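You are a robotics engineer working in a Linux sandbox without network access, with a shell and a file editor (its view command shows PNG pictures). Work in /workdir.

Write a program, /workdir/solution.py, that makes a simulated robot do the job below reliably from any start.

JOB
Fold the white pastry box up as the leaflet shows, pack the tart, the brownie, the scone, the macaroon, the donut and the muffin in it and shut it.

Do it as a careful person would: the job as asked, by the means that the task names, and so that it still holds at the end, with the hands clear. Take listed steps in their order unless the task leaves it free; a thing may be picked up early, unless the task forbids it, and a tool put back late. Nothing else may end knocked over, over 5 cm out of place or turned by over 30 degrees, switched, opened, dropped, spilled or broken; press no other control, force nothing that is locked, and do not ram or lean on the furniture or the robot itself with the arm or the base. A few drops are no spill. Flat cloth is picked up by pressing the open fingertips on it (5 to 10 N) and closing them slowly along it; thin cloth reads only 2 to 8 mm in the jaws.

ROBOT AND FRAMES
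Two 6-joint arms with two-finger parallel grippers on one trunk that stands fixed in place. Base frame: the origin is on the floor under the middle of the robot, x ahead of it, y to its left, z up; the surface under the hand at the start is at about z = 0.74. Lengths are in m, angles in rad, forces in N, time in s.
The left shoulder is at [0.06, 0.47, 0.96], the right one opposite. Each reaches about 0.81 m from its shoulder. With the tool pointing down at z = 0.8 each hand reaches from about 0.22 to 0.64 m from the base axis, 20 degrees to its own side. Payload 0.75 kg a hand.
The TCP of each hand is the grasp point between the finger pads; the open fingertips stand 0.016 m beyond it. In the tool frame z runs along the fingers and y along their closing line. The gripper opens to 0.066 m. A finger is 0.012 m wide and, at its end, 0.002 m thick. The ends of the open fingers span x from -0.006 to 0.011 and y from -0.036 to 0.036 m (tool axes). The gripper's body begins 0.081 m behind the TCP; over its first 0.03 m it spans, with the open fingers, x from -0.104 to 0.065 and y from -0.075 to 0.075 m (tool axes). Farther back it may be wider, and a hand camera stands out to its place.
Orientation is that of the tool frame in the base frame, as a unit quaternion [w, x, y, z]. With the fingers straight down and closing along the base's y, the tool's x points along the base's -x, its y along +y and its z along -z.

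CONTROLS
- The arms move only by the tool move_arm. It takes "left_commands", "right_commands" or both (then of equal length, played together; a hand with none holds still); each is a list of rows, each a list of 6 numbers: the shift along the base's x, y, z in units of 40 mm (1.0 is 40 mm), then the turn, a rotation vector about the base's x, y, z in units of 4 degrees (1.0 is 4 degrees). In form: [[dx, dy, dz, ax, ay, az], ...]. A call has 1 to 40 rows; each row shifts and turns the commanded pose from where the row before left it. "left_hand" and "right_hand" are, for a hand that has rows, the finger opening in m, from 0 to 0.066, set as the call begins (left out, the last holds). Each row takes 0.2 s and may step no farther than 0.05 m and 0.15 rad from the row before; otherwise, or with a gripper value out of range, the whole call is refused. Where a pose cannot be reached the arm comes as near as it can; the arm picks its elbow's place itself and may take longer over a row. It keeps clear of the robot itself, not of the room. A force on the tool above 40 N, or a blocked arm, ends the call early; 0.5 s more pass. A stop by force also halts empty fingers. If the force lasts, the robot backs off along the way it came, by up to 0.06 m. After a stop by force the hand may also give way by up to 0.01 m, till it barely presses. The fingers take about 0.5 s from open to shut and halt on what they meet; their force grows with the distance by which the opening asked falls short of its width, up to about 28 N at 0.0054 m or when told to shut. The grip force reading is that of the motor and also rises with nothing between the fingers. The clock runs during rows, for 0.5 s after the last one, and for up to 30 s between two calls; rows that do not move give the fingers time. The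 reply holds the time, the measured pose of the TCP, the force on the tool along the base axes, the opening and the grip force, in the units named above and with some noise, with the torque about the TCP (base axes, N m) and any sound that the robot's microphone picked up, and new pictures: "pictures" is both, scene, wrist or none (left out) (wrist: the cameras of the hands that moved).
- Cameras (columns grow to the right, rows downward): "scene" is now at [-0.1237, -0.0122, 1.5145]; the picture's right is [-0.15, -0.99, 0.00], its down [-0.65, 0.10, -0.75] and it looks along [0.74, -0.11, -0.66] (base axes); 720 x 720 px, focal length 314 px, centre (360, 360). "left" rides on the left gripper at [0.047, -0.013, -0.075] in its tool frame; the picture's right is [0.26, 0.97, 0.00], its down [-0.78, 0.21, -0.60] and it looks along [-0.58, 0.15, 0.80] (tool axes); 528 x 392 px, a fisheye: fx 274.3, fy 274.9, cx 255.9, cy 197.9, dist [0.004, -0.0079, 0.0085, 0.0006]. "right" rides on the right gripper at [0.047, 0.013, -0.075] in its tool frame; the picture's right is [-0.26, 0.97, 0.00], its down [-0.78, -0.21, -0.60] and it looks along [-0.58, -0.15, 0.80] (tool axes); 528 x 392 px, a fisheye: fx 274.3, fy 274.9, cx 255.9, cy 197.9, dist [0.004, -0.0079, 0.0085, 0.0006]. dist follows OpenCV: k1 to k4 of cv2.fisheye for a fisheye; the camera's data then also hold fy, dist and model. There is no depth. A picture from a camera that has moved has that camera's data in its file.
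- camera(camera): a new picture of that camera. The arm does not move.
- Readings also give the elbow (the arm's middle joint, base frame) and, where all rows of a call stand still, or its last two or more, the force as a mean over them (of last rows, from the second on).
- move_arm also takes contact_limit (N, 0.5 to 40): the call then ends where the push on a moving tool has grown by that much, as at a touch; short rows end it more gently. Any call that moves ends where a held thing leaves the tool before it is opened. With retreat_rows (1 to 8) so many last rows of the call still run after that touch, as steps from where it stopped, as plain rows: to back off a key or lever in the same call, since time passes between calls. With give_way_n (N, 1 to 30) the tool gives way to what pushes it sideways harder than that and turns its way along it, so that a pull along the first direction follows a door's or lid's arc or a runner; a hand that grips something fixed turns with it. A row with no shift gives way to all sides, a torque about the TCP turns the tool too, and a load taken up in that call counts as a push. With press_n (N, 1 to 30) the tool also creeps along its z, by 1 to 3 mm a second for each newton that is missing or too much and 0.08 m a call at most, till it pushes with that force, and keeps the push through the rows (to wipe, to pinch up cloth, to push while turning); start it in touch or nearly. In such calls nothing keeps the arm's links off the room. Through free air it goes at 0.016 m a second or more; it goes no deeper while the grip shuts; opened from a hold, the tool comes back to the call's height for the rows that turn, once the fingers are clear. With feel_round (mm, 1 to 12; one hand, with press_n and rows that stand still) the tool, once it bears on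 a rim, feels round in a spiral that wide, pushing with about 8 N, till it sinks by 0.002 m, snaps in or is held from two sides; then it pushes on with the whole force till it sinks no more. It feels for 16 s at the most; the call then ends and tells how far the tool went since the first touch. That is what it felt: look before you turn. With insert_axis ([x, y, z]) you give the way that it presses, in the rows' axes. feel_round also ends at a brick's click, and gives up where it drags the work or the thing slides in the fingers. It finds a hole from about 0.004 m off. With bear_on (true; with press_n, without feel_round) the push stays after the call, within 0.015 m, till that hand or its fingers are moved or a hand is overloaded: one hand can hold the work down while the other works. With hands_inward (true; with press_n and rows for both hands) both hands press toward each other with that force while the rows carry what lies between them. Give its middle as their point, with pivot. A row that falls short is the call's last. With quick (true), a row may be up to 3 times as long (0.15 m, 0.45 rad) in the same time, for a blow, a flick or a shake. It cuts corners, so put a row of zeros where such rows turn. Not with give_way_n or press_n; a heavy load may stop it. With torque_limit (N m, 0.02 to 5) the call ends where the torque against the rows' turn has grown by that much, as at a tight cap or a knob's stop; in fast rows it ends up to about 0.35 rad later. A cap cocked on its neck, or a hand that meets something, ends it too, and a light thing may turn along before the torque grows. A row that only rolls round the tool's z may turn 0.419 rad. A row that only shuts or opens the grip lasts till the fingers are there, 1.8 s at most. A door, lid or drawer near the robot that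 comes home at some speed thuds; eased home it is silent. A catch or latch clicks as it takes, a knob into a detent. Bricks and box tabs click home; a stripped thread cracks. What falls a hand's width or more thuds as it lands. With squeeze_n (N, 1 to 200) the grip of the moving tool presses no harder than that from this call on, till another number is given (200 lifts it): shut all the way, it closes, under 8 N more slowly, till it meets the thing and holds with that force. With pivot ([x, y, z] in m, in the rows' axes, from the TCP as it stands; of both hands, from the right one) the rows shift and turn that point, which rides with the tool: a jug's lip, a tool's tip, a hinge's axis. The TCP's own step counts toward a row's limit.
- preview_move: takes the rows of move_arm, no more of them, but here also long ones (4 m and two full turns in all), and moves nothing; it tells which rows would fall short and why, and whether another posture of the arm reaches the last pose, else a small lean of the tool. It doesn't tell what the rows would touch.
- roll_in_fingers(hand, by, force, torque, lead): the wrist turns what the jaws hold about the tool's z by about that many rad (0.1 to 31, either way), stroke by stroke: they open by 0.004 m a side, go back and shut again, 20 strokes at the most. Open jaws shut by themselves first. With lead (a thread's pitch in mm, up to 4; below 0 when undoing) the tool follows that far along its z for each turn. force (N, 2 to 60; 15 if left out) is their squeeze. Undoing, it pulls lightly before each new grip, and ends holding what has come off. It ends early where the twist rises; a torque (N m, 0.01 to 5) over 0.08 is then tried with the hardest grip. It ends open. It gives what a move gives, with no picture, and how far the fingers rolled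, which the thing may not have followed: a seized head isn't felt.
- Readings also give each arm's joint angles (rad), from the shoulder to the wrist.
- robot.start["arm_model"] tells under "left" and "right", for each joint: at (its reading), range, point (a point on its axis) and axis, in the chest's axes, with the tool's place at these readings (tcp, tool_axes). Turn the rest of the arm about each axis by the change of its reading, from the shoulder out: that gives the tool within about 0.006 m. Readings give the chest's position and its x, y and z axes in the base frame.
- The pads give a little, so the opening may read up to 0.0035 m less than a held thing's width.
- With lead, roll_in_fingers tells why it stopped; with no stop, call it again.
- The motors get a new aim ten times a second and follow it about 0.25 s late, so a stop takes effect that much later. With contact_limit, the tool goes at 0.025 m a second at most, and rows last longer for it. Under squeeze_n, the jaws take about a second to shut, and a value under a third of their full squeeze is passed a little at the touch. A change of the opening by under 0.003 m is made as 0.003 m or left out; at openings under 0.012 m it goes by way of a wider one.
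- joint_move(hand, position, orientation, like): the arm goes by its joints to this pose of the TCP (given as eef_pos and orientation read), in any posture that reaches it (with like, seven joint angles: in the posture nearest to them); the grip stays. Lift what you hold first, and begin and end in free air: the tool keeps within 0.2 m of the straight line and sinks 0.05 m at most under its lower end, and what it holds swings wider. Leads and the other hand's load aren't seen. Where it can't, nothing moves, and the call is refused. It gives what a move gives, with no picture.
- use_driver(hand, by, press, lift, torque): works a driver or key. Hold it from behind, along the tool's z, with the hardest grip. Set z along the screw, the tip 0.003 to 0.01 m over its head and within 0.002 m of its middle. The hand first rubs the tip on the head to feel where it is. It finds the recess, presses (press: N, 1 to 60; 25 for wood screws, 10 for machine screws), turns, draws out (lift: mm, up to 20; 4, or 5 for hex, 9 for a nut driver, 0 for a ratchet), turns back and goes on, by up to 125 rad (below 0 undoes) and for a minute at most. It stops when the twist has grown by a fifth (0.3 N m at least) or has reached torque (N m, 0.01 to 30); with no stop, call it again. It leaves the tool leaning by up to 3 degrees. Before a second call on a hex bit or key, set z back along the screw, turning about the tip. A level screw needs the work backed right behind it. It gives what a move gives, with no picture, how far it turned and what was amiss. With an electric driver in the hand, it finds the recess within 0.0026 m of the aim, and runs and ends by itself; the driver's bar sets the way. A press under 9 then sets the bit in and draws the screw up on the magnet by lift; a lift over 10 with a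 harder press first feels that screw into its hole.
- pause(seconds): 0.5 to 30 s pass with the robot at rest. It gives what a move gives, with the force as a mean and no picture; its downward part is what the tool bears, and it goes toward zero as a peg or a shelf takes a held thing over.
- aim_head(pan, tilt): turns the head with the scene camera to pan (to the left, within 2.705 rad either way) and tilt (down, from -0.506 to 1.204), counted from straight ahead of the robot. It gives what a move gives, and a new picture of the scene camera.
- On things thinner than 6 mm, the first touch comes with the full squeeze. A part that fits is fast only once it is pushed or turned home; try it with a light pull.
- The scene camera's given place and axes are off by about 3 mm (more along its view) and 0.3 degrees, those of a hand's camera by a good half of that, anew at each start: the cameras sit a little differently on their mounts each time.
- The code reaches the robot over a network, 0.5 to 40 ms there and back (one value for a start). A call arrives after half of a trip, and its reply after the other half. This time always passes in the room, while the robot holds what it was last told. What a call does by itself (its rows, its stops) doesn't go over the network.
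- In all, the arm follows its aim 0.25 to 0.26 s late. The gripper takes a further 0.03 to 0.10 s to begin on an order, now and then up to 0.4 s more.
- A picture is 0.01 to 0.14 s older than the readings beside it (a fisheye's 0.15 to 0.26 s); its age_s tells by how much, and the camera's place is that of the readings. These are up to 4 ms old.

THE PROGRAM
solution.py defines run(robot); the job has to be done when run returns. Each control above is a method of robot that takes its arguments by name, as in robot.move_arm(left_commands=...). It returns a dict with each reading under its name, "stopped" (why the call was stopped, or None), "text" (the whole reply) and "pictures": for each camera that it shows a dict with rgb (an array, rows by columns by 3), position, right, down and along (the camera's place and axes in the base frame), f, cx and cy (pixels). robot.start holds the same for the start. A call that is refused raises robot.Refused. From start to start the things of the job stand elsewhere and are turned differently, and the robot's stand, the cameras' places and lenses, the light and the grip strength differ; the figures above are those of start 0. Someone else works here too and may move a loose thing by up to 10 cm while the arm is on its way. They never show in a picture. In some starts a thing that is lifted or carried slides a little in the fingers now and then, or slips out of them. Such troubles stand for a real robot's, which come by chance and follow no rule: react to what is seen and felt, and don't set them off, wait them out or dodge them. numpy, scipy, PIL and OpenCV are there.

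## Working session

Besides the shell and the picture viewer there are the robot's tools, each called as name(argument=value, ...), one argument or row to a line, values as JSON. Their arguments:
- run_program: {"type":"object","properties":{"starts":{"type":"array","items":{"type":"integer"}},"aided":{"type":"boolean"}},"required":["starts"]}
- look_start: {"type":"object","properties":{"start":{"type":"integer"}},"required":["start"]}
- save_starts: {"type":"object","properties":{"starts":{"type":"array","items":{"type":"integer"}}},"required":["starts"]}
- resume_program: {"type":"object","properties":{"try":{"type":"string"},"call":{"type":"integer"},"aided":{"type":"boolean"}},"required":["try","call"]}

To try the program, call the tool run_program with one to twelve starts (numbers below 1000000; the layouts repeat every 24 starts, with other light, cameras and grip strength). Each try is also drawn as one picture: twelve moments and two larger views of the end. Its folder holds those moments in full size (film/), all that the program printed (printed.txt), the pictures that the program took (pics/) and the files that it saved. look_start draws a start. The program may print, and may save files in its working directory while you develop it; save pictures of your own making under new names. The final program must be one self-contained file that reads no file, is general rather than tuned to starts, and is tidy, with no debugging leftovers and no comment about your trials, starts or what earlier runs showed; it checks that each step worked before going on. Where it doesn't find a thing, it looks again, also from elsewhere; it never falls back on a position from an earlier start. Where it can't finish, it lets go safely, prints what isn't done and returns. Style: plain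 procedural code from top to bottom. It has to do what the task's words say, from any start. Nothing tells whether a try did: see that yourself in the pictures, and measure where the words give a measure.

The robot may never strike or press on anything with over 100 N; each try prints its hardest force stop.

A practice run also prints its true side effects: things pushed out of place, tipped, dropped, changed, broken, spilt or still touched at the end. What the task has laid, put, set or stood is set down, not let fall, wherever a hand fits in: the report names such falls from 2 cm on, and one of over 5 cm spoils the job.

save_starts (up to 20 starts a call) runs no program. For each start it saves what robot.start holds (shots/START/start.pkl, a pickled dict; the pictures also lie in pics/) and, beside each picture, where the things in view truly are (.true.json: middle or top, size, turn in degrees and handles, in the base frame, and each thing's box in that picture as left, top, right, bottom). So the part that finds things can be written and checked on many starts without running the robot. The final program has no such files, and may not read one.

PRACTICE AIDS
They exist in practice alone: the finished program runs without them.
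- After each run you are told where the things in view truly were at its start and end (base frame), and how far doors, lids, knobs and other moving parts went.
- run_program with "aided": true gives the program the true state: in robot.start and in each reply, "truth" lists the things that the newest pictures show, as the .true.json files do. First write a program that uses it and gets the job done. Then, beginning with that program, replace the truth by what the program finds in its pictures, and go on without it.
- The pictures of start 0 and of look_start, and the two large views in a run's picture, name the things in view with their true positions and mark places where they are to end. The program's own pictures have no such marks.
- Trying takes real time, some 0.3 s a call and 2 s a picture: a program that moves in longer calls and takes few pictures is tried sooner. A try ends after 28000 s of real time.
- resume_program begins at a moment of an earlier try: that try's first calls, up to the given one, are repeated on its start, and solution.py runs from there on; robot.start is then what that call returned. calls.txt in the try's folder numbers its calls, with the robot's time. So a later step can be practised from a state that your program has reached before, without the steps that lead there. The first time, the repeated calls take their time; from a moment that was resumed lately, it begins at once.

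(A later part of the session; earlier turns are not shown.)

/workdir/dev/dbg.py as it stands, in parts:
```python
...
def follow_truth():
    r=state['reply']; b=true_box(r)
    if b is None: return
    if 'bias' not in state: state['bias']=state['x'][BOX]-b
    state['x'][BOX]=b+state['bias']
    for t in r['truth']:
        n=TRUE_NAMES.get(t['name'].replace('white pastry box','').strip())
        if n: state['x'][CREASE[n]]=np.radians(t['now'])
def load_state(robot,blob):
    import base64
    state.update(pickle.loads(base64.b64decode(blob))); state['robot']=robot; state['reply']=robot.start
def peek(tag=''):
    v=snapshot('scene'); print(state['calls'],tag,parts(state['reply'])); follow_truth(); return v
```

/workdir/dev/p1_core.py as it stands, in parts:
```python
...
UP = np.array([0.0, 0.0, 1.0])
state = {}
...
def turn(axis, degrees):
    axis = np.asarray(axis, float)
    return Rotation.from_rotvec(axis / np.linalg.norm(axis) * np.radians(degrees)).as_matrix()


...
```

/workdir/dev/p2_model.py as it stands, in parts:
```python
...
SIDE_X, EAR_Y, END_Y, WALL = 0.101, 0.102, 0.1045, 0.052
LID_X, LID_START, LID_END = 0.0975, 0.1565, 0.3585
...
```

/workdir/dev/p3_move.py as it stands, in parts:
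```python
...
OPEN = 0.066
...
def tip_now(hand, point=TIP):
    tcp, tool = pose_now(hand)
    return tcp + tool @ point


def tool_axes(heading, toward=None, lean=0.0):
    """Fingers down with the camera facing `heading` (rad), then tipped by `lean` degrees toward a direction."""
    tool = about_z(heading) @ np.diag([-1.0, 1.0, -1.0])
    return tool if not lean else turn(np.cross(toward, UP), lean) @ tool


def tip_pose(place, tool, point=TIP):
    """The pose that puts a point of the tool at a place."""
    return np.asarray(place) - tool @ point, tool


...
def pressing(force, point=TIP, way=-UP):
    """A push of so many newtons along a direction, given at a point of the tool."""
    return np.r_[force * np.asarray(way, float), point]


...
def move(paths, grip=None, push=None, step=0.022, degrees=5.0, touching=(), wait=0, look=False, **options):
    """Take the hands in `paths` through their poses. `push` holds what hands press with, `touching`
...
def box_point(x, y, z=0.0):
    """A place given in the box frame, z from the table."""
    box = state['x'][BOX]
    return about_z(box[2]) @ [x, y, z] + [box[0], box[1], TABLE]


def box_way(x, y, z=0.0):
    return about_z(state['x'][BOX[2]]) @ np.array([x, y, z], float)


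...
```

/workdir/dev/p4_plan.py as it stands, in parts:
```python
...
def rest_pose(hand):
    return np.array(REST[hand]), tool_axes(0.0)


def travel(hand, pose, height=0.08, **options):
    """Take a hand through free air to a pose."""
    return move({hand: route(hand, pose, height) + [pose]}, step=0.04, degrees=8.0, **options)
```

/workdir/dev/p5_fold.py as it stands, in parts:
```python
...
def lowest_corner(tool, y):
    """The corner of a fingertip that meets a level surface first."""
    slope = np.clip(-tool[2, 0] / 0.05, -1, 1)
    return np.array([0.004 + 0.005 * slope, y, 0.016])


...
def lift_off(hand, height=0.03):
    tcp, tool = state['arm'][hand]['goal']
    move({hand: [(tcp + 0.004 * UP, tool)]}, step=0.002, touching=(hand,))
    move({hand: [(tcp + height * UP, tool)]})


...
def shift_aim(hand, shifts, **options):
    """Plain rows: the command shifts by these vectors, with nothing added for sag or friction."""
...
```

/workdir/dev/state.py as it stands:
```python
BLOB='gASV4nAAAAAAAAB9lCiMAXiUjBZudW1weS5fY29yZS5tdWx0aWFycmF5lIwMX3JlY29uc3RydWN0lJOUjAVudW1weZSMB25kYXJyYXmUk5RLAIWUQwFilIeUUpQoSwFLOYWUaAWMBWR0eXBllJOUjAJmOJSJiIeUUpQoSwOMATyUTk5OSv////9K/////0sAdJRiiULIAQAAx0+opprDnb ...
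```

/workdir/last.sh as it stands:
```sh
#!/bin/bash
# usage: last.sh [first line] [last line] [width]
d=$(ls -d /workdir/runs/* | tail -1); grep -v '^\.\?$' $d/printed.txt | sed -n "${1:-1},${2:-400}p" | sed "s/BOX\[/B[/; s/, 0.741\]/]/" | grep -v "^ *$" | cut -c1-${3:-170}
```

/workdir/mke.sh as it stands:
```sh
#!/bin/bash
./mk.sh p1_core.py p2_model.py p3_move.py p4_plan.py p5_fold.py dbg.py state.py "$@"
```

```bash
cd /workdir
cat dev/e7.py; ls runs; grep -v '^ *$' runs/016*/printed.txt | cut -c1-190 | sed -n 9,50p
```

```text
def run(robot):
    robot=Spy(robot)
    setup(robot); follow_truth()
    move({'right':[(np.array([0.3,-0.2,0.95]),tool_axes(0.5))]})
    h='left'
    for s,y,name,cx,L in ((1,0.05,'side+',0.101,0.052),(1,0.27,'wing+',0.0975,0.043)):
        inner=lambda w: np.array([0.004,-s*w/2,0.016])
        outer=lambda w: np.array([0.004,s*w/2,0.016])
        T=lambda a: turn(box_way(0,-s),a)@tool_axes(box_heading(-90))
        P=lambda x,z,a,pt: tip_pose(box_point(s*x,y,z),T(a),pt)
        W=lambda: state['reply'][h+'_grip_width']
        def show(tag,pt): say(tag+str(heights(h)[::2]),h,pt)
        x0=cx+L+0.005-OPEN
        move({h:[P(x0,0.07,3,inner(OPEN)),P(x0,0.01,3,inner(OPEN))]},grip={h:OPEN},squeeze_n=200)
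        move({h:[P(x0,0.0015,3,inner(OPEN))]},step=0.004,push={h:pressing(8,inner(OPEN))},wait=1); show('inner',inner(OPEN))
        zi=in_box(tip_now(h,inner(OPEN)))[2]
        move({h:[P(x0+OPEN,0.012,-3,outer(OPEN))]},step=0.004,wait=1)
        move({h:[P(x0+OPEN,0.0,-3,outer(OPEN))]},step=0.004,push={h:pressing(8,outer(OPEN))},wait=1,look=True); show('outer',outer(OPEN))
        zo=in_box(tip_now(h,outer(OPEN)))[2]
        a0=-np.degrees((zi-zo)/0.064)-0.3; print('level',a0)
        for cyc,(sq,angles) in enumerate(((14,(10,18,26,34,42,50)),(14,(10,20,30,40,50)),(14,(10,20,30,40)))):
            w=OPEN
            if cyc:
                follow_truth()
                th=state['x'][CREASE[name]]
                x0=min(cx-0.006,cx+L*np.cos(th)-0.061)
                move({h:[P(x0,0.012,a,inner(OPEN)),P(x0,0.008,a0,inner(OPEN))]},look=True,step=0.008); show('up',inner(OPEN))
            move({h:[P(x0,zi,a0,inner(w))]},degrees=1,step=0.004,push={h:pressing(20,inner(w/2))},wait=1); show('level',inner(w))
            move({h:[P(x0,zi,a0,inner(0.060))]},grip={h:0.0 if cyc else 0.045},squeeze_n=sq,push={h:pressing(20,inner(w/2))},wait=7,look=True); w=W(); show('squeeze',inner(w))
            x=s*in_box(tip_now(h,inner(w)))[0]
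            for a in angles:
                move({h:[P(x,zi,a,inner(w))]},degrees=2,push={h:pressing(20,inner(w))},look=True); show('tilt%d'%a,inner(W()))
                if state['reply'][h+'_finger_force']<3: break
                w=W()
            w=W()
            move({h:[P(x,zi+0.005,a,inner(w))]},touching=[h],wait=1)
            move({h:[P(x,zi+0.007,a,inner(OPEN))]},grip={h:OPEN},touching=[h],wait=2,look=True); show('open',inner(OPEN))
        move({h:[P(0.09,0.03,a,inner(OPEN)),P(0.095,0.09,0,inner(OPEN))]},look=True); show('up',inner(OPEN)); follow_truth()
    dump(); dump_calls(); print(' '*3500)
003_start1
004_start23
005_start19
006_start5
007_start18
007_start5
008_start5
009_start5
010_start5
011_start5
012_start5
013_start5
014_start5
015_start5
016_start29
017_start4
018_start5
019_start5
020_start5
021_start5
022_start5
023_start5
024_start5
025_start5
026_start5
right [ -7.5  -1.1  -3.3  61.3 -27.3  36.6  -1.1   1.   -0.2  -0.4  -0.1   0.3  -0.1  -0.1] [414.1 232.3 -60.2] [-0.1  6.6  6.  -0.3 -3.5 -2.7  0.  -4.1 -4.   0.5 -4.   0.5]
10 inner[4.  1.2] l tip [89.6 51.   1.2] err [-2.4  1.  -0.3] [ 0.4  0.5 -0.2] F [ 8. -1. 14.] w65.9/0 
12 outer[-0.8  3. ] l tip [157.5  51.5  -0.8] err [-0.5  1.5 -0.8] [0.5 0.3 0.2] F [ 1. -1. 10.] w65.5/0 BOX[0.415, 0.226, 0.741] -4 t0
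level -2.059165622812805
13 level[-1.2  1.2] l tip [91.7 51.5  1.2] err [-0.3  1.5  0. ] [0.2 0.  0. ] F [ 6. -2. 15.] w65.5/0 
14 squeeze[-0.4  1.3] l tip [93.9 51.9  1.3] err [1.7 1.9 0.2] [ 0.  -0.3  0. ] F [15. -4. 13.] w59.6/12 BOX[0.415, 0.226, 0.741] -4 t0
15 tilt10[11.6  1.5] l tip [93.5 52.2  1.5] err [-0.6  2.2  0.3] [0.1 0.2 0.1] F [ 9. -2. 15.] w59.2/12 BOX[0.415, 0.226, 0.741] -4 t0 | +side=14
16 tilt18[15.1  1.9] l tip [95.7 52.1  1.9] err [-5.   2.1 -1.5] [ 0.   1.  -0.4] F [ 0.  0. 12.] w44.8/0 BOX[0.415, 0.226, 0.741] -4 t0 | +side=4
18 open[28.6  8.5] l tip [93.6 48.3  8.4] err [-0.3 -1.7  0.2] [-0.4  0.2 -0.4] F [-10.   3.   2.] w65.5/0 BOX[0.413, 0.226, 0.741] -4 t0 | +side=4
19 up[4.5 7.3] l tip [92.  49.8  7.3] err [ 0.1 -0.2 -0.7] [0.2 0.4 0.2] F [-12.   4.   2.] w65.5/0 BOX[0.413, 0.226, 0.741] -4 t0 | +side=4
20 level[-1.1  1.1] l tip [90.7 50.9  1.1] err [-1.2  0.9 -0.1] [-0.  -0.1 -0. ] F [11. -5. 20.] w65.1/0 
21 squeeze[-0.7  1.3] l tip [91.1 50.9  1.3] err [-0.1  0.9  0. ] [ 0.1 -0.3 -0. ] F [12. -5. 16.] w61.4/13 BOX[0.412, 0.226, 0.741] -4 t0 | +side=4
22 tilt10[10.7  1.7] l tip [95.2 52.   1.7] err [-1.1  2.  -0.5] [ 0.  -0.2 -0.5] F [ 8. -2. 10.] w50.7/5 BOX[0.406, 0.227, 0.741] -4 t0 | +side=14
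23 tilt20[19.3  2.7] l tip [91.8 52.2  2.6] err [-0.3  2.2  1.1] [-0.3 -0.1 -0.3] F [13. -3. 13.] w48.5/13 BOX[0.401, 0.227, 0.741] -4 t0 | +side=23
24 tilt30[26.8  3.2] l tip [89.5 51.9  3.1] err [-1.8  1.9  1.8] [-0.9  0.6 -0.5] F [12. -3. 12.] w48.1/13 BOX[0.399, 0.227, 0.741] -4 t0 | +side=32
25 tilt40[33.3  3.4] l tip [86.6 51.5  3.4] err [-4.7  1.5  2. ] [-0.9  1.3 -0.1] F [10. -0. 16.] w47.7/12 BOX[0.397, 0.227, 0.741] -3 t0 | +side=42
26 tilt50[39.5  3.7] l tip [86.  51.8  3.7] err [-5.1  1.8  2.5] [-0.6  1.4 -0.1] F [ 8. -0. 20.] w47.7/13 BOX[0.397, 0.227, 0.741] -3 t0 | +side=52
28 open[56.3  6.8] l tip [86.1 49.8  6.7] err [-5.  -0.2 -1.5] [ 0.   1.3 -0.6] F [-2.  0. -7.] w65.9/0 BOX[0.396, 0.227, 0.741] -3 t0 | +side=23
29 up[5.3 7.7] l tip [87.2 49.4  7.6] err [-0.8 -0.6 -0.4] [-0.1 -0.   0. ] F [-12.   4.   2.] w65.9/0 BOX[0.396, 0.227, 0.741] -3 t0 | +side=23
30 level[-0.9  1.6] l tip [87.2 50.5  1.7] err [-0.8  0.5  0.5] [ 0.2  0.1 -0. ] F [-4. -1. 20.] w64.4/0 
31 squeeze[0.  1.4] l tip [95.6 51.4  1.4] err [-1.3  1.4  0.6] [ 0.  -0.1 -0.6] F [ 2. -2. 17.] w42.2/5 BOX[0.395, 0.226, 0.741] -3 t0 | +side=40
32 tilt10[4.9 2. ] l tip [101.3  51.1   2. ] err [-6.3  1.1 -1.3] [ 0.2  0.8 -0.6] F [ 2. -2. 11.] w17.8/3 BOX[0.396, 0.226, 0.741] -3 t0 | +side=76
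34 open[20.2  8.9] l tip [96.7 49.1  8.9] err [ 1.1 -0.9  0.7] [-0.4  0.1 -0.1] F [-10.   3.   3.] w65.9/0 BOX[0.385, 0.227, 0.741] -4 t0 | +side=45
35 up[89.6 89.6] l tip [96.8 49.9 89.6] err [ 1.8 -0.1 -0.4] [ 0.2 -0.   0.2] F [-11.   4.   0.] w65.9/0 BOX[0.385, 0.227, 0.741] -4 t0 | +side=45
37 inner[ 3.2 -0.1] l tip [ 77.8 270.7  -0.1] err [-1.7  0.7 -1.6] [0.2 0.1 0.1] F [-4.  0.  6.] w65.9/0 
39 outer[-2.3  1.4] l tip [144.5 268.6  -2.3] err [-1.  -1.4 -2.3] [-0.1  0.2 -0.1] F [-1.  0.  8.] w65.9/0 BOX[0.385, 0.227, 0.741] -4 t0 | +side=45
level -2.2707762437047734
40 level[-2.6 -0.1] l tip [ 78.8 269.2  -0.1] err [-0.7 -0.8 -0. ] [ 0.  -0.1 -0.3] F [ 7. -1. 15.] w65.9/0 
41 squeeze[-2.2 -0.2] l tip [ 79.3 269.3  -0.2] err [ 1.4 -0.7 -0.1] [ 0.2 -0.5 -0.2] F [13. -0. 12.] w63.3/12 BOX[0.385, 0.227, 0.741] -4 t0 | +side=45
42 tilt10[ 7.2 -0. ] l tip [ 80.8 269.6  -0. ] err [-7.3 -0.4 -1.5] [-0.   0.9 -0.2] F [ 2.  0. 17.] w45.5/1 BOX[0.386, 0.227, 0.741] -4 t0 | +side=45
44 open[19.3  7.7] l tip [ 79.4 269.7   7.7] err [ 0.2 -0.3  0.8] [ 0.  -0.2 -0. ] F [-10.   0.   2.] w65.9/0 BOX[0.384, 0.227, 0.741] -3 t0 | +side=45
45 up[5.4 8.2] l tip [ 78.8 271.    8.2] err [-0.7  1.   0.2] [-0.1  0.2 -0. ] F [-10.  -1.   3.] w65.9/0 BOX[0.384, 0.227, 0.741] -3 t0 | +side=45
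46 level[-0.8  1.6] l tip [ 80.1 270.3   1.6] err [0.6 0.3 1.7] [ 0.4 -0.2 -0. ] F [ 1.  1. 20.] w64.8/0 
47 squeeze[-0.4  0.2] l tip [100.9 270.4   0.2] err [2.7 0.4 1. ] [ 0.2 -1.   0. ] F [ 6.  0. 12.] w22.6/2 BOX[0.369, 0.225, 0.741] -2 t0 | +side=45
48 tilt10[-0.2 -0.2] l tip [106.2 269.9  -0.2] err [-5.9 -0.1 -2. ] [0.1 0.9 0. ] F [ 4.  1. 16.] w0.0/26 BOX[0.367, 0.225, 0.741] -2 t0 | +side=45
49 tilt20[0.3 0.3] l tip [ 98.5 269.4   0.3] err [-2.4 -0.6  0.4] [ 0.2 -0.1 -0.3] F [13.  1.  8.] w0.0/26 BOX[0.362, 0.224, 0.741] -2 t0 | +side=45
  !! 50 ["left hand out of reach, approached as far as the arm can: row 5 (row 5: the arm can't take that pose from this posture; short by 0.003 m and 0.017 rad"]
50 tilt30[0.6 0.6] l tip [ 95.6 271.9   0.8] err [ 0. -0.  0.] [0. 0. 0.] F [ 7. -1.  6.] w0.0/25 BOX[0.361, 0.225, 0.741] -2 t0 | +side=45
  !! 51 ['left hand out of reach, approached as far as the arm can: row 1 (row 1: joint 6 at its end (1 is at the shoulder); short by 0.008 m and 0.0 rad)']
51 tilt40[0. 0.] l tip [ 93.8 272.3   0.1] err [-0.  0.  0.] [0. 0. 0.] F [9. 0. 9.] w0.0/26 BOX[0.36, 0.225, 0.741] -2 t0 | +side=45
  !! 52 ['left hand out of reach, approached as far as the arm can: row 1 (row 1: joint 6 at its end (1 is at the shoulder); short by 0.01 m and 0.017 rad)']
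52 tilt50[-0.1 -0.1] l tip [ 93.4 272.4  -0. ] err [-0. -0.  0.] [0. 0. 0.] F [11. -3. 12.] w0.0/26 BOX[0.36, 0.225, 0.741] -2 t0 | +side=45
```

```bash
cd /workdir && cat > dev/e11.py <<'E'
def trial(hand,crease,inward,width,name,finger,side,sq,bias,press,rows):
    at=lambda out,z: crease-inward*out+UP*z
    along=np.cross(inward,UP); heading=np.arctan2(along[1],along[0])
    T=lambda a: turn(inward,side)@tool_axes(heading+(np.pi if finger>0 else 0),inward,-a)
    level=-np.degrees((0.0021+bias/1000)/0.064/np.cos(np.radians(side)))
    inner=lambda w: lowest_corner(T(0),-finger*w/2)
    P=lambda x,z,a,w: tip_pose(at(x,z),T(a),inner(w))
    W=lambda: state['reply'][hand+'_grip_width']
    def ang():
        t=[t['now'] for t in state['reply'].get('truth',[]) if t['name'].endswith(name)]
        return t[0] if t else -1
    def rep(t):
        p=tip_now(hand,inner(-W()))-crease; i=tip_now(hand,inner(W()))-crease
        return '%s(%.1f,%.1f/%.1f w%.0f f%.0f)'%(t,(-p@inward-width)*1000,p[2]*1000,i[2]*1000,W()*1000,state['reply'][hand+'_finger_force'])
    out=[]
    x0=width+0.005-OPEN
    travel(hand,P(x0,0.009,level,OPEN),height=0.008,grip={hand:OPEN},squeeze_n=200)
    move({hand:[P(x0,0.0015,level,OPEN)]},push={hand:pressing(press,inner(0))},step=0.003,wait=1); out.append(rep('d'))
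    shift_aim(hand,np.zeros((8,3)),squeeze_n=sq,**{hand+'_hand':0.045}); out.append(rep('i'))
    w=W(); x=-(tip_now(hand,inner(w))-crease)@inward
    move({hand:[P(x,0.0015,8,w)]},degrees=10.2/rows,push={hand:pressing(press,inner(w))},look=True); out.append(rep('r'))
    print(name[-4:],side,'sq',sq,'b',bias,'p',press,'n',rows,' '.join(out),'A=%.1f'%ang())
    move({hand:[P(x,0.007,8,w)]},touching=[hand],wait=1)
    move({hand:[P(width+0.012-OPEN,0.012,0,OPEN),P(width-0.012-OPEN,0.014,-6,OPEN)]},step=0.008,grip={hand:OPEN},squeeze_n=200)
    move({hand:[P(width-0.012-OPEN,0.008,-6,OPEN)]},push={hand:pressing(8,inner(-OPEN))},step=0.005)
    move({hand:[P(width-0.012-OPEN,0.02,-6,OPEN)]},step=0.005,look=True); follow_truth()
def run(robot):
    load_state(robot,BLOB); peek(); lift_off('right'); travel('right',rest_pose('right')); peek()
    for side,sq,bias,press,rows in ((0,5,0.5,16,2),(0,8,0.5,16,2),(0,13,0.5,16,2),(0,8,1.5,20,2),(0,8,0.5,16,5),(0,8,-0.5,16,2),(15,8,0.5,16,2),(0,8,0.5,10,2),(25,8,0.5,16,2)):
        trial('left',box_point(SIDE_X,0.03),box_way(-1,0),WALL,'right side',-1,side,sq,bias,press,rows)
        trial('left',box_point(LID_X,0.27),box_way(-1,0),0.043,'right lid wing',-1,side,sq,bias,press,rows)
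    print(' '*3500)
E
./mke.sh e11.py
```

```text
(no output)
```

resume_program(
  try="025_start5",
  call=33,
  aided=true,
)

```text
start 5: the program ran to its end; ended at 355 s after 149 calls; force stops 0; side effects: none; picture: runs/027_start5/film.png
truly, at the start (base frame, m): white pastry box middle [0.415, 0.226, 0.741], turned -4.0 degrees; tart middle [0.314, -0.241, 0.751], turned -155.0 degrees; white pastry box inside top [0.415, 0.227, 0.742], turned -4.0 degrees; brownie middle [0.333, -0.323, 0.751], turned -35.0 degrees; scone middle [0.337, -0.135, 0.753], turned -80.0 degrees; macaroon middle [0.547, -0.065, 0.754], turned -7.0 degrees; donut middle [0.428, -0.306, 0.75], turned 150.0 degrees; muffin middle [0.493, -0.182, 0.755], turned 65.0 degrees; white pastry box left front ear middle [0.28, 0.103, 0.741], turned to -0.0 degrees (shut 90.0, open 0.0); white pastry box front wall middle [0.406, 0.095, 0.741], turned to -0.0 degrees (shut 90.0, open 0.0); white pastry box wall top middle [0.405, 0.067, 0.741], turned to -0.0 degrees (shut 90.0, open 0.0); white pastry box inner wall middle [0.403, 0.039, 0.741], turned to -0.0 degrees (shut 90.0, open 0.0); white pastry box left side middle [0.288, 0.234, 0.741], turned to 0.0 degrees (shut 90.0, open 0.0); white pastry box right front ear middle [0.533, 0.086, 0.741], turned to -0.0 degrees (shut 90.0, open 0.0); white pastry box right side middle [0.542, 0.217, 0.741], turned to 0.0 degrees (shut 90.0, open 0.0); white pastry box left back ear middle [0.298, 0.364, 0.741], turned to 0.0 degrees (shut 90.0, open 0.0)
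truly, at the end (base frame, m): white pastry box middle [0.378, 0.175, 0.741], turned 4.0 degrees; tart middle [0.314, -0.241, 0.751], turned -155.0 degrees; white pastry box inside top [0.378, 0.177, 0.742], turned 4.0 degrees; brownie middle [0.333, -0.323, 0.751], turned -35.0 degrees; scone middle [0.337, -0.135, 0.753], turned -80.0 degrees; macaroon middle [0.547, -0.065, 0.754], turned -7.0 degrees; donut middle [0.428, -0.306, 0.75], turned 150.0 degrees; muffin middle [0.493, -0.182, 0.755], turned 65.0 degrees; white pastry box right lid wing middle [0.48, 0.444, 0.741], turned to -0.0 degrees (shut 90.0, open 0.0); white pastry box lid middle [0.362, 0.433, 0.741], turned to 0.0 degrees (shut 90.0, open 0.0); white pastry box lid flap middle [0.355, 0.555, 0.741], turned to 0.0 degrees (shut 90.0, open 0.0); white pastry box right back ear middle [0.497, 0.313, 0.741], turned to 0.0 degrees (shut 90.0, open 0.0); white pastry box back wall middle [0.37, 0.306, 0.741], turned to -0.0 degrees (shut 90.0, open 0.0); white pastry box left lid wing middle [0.244, 0.429, 0.741], turned to 0.0 degrees (shut 90.0, open 0.0); white pastry box left back ear middle [0.244, 0.297, 0.741], turned to 0.0 degrees (shut 90.0, open 0.0); white pastry box right side middle [0.505, 0.183, 0.741], turned to 0.0 degrees (shut 90.0, open 0.0)
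truly, parts that move: white pastry box left front ear turns from 90 (shut) to 0 (open) degrees: -0 at the start, -0 to -0 on the way, 0 at the end; white pastry box front wall turns from 90 (shut) to 0 (open) degrees: -0 at the start, -0 to -0 on the way, 0 at the end; white pastry box wall top turns from 90 (shut) to 0 (open) degrees: -0 at the start, -0 to -0 on the way, -0 at the end; white pastry box inner wall turns from 90 (shut) to 0 (open) degrees: -0 at the start, -0 to -0 on the way, -0 at the end; white pastry box left side turns from 90 (shut) to 0 (open) degrees: 0 at the start, 0 to 0 on the way, 0 at the end; white pastry box right front ear turns from 90 (shut) to 0 (open) degrees: -0 at the start, -0 to -0 on the way, 0 at the end; white pastry box right side turns from 90 (shut) to 0 (open) degrees: 0 at the start, -0.2 to 12.6 on the way, 0 at the end; white pastry box left back ear turns from 90 (shut) to 0 (open) degrees: 0 at the start, 0 to 0 on the way, 0 at the end
```

```bash
cd /workdir && ./last.sh 1 80 200
```

```text
34  B[0.406, 0.188] -4 t0
38  B[0.406, 0.189] -4 t0
side 0 sq 5 b 0.5 p 16 n 2 d(1.9,-1.1/1.6 w65 f0) i(1.6,-1.0/1.5 w61 f4) r(0.7,10.6/1.9 w61 f3) A=12.6
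wing 0 sq 5 b 0.5 p 16 n 2 d(3.6,-1.3/1.3 w66 f0) i(-4.7,-1.1/0.5 w46 f2) r(-5.7,6.0/-0.3 w45 f0) A=1.2
side 0 sq 8 b 0.5 p 16 n 2 d(2.5,-1.4/1.3 w64 f0) i(2.5,-0.9/1.4 w61 f7) r(1.6,10.1/1.7 w61 f6) A=12.3
wing 0 sq 8 b 0.5 p 16 n 2 d(1.6,-1.0/1.9 w65 f0) i(-5.0,-0.7/0.8 w47 f2) r(-6.8,6.3/-0.1 w45 f0) A=0.0
side 0 sq 13 b 0.5 p 16 n 2 d(3.0,-1.0/1.6 w66 f0) i(-0.9,-0.7/1.6 w58 f11) r(-3.3,9.8/1.9 w57 f11) A=11.4
wing 0 sq 13 b 0.5 p 16 n 2 d(3.5,-0.6/2.1 w66 f0) i(-4.7,-0.4/1.1 w45 f1) r(-5.9,6.2/0.2 w44 f0) A=0.0
side 0 sq 8 b 1.5 p 20 n 2 d(3.7,-1.0/2.5 w65 f0) i(1.8,-0.7/1.7 w54 f6) r(1.0,9.5/1.8 w54 f4) A=11.3
wing 0 sq 8 b 1.5 p 20 n 2 d(2.7,-1.2/2.5 w64 f0) i(-4.0,-0.7/1.2 w45 f2) r(-6.1,6.3/0.2 w44 f0) A=0.0
side 0 sq 8 b 0.5 p 16 n 5 d(3.9,-0.8/1.7 w65 f0) i(2.7,-0.7/1.7 w62 f5) r(1.7,10.4/2.0 w61 f8) A=12.3
wing 0 sq 8 b 0.5 p 16 n 5 d(2.3,-0.5/2.6 w65 f0) i(-3.8,-0.4/1.2 w46 f0) r(-4.9,6.4/0.3 w46 f0) A=0.0
side 0 sq 8 b -0.5 p 16 n 2 d(2.3,-0.2/2.0 w66 f0) i(2.4,-0.1/2.0 w65 f7) r(-6.4,9.2/2.0 w53 f0) A=0.0
wing 0 sq 8 b -0.5 p 16 n 2 d(1.3,-0.7/1.2 w65 f0) i(-6.1,-0.3/0.5 w46 f2) r(-7.6,6.4/0.1 w45 f0) A=0.0
side 15 sq 8 b 0.5 p 16 n 2 d(2.7,-0.4/2.4 w65 f0) i(2.1,-0.3/2.0 w61 f7) r(-9.7,8.0/1.9 w47 f1) A=0.3
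wing 15 sq 8 b 0.5 p 16 n 2 d(2.7,-0.7/1.6 w66 f0) i(-5.4,-0.4/1.0 w46 f2) r(-6.7,6.5/0.2 w45 f0) A=0.0
side 0 sq 8 b 0.5 p 10 n 2 d(4.7,-0.6/1.9 w65 f0) i(2.7,-0.5/1.8 w62 f6) r(-5.4,9.1/2.0 w50 f0) A=0.0
wing 0 sq 8 b 0.5 p 10 n 2 d(2.1,-0.6/2.2 w65 f0) i(-4.8,-0.3/1.2 w47 f1) r(-5.9,6.9/0.4 w46 f0) A=0.0
side 25 sq 8 b 0.5 p 16 n 2 d(3.7,-0.2/2.5 w66 f0) i(2.5,-0.4/2.0 w62 f4) r(-7.4,8.2/2.1 w50 f1) A=1.2
wing 25 sq 8 b 0.5 p 16 n 2 d(3.5,-0.2/1.8 w65 f0) i(-3.3,-0.2/0.8 w45 f2) r(-4.8,6.3/0.7 w44 f0) A=0.1
```

```bash
cd /workdir; ls; ls dev; wc -l dev/*.py
```

```text
an_cal.py
an_id.py
an_k.py
an_k2.py
an_k3.py
blank_mosaic.npy
cam.py
dev
fing.py
fit0.py
g1.py
last.sh
mk.sh
mke.sh
montage.py
pics
runs
shots
solution.py
st.sh
start0
t_vis.py
top.py
true_pose.pkl
truthfit.py
wv.sh
base.py
dbg.py
e1.py
e10.py
e11.py
e2.py
e3.py
e4.py
e5.py
e6.py
e7.py
e8.py
e9.py
kin.py
p1_core.py
p2_model.py
p3_move.py
p4_plan.py
p5_fold.py
state.py
    49 dev/base.py
    76 dev/dbg.py
    15 dev/e1.py
    39 dev/e10.py
    32 dev/e11.py
    16 dev/e2.py
    29 dev/e3.py
    19 dev/e4.py
    25 dev/e5.py
    21 dev/e6.py
    39 dev/e7.py
    16 dev/e8.py
    30 dev/e9.py
    27 dev/kin.py
   184 dev/p1_core.py
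   346 dev/p2_model.py
   166 dev/p3_move.py
   101 dev/p4_plan.py
    71 dev/p5_fold.py
     1 dev/state.py
  1302 total
```

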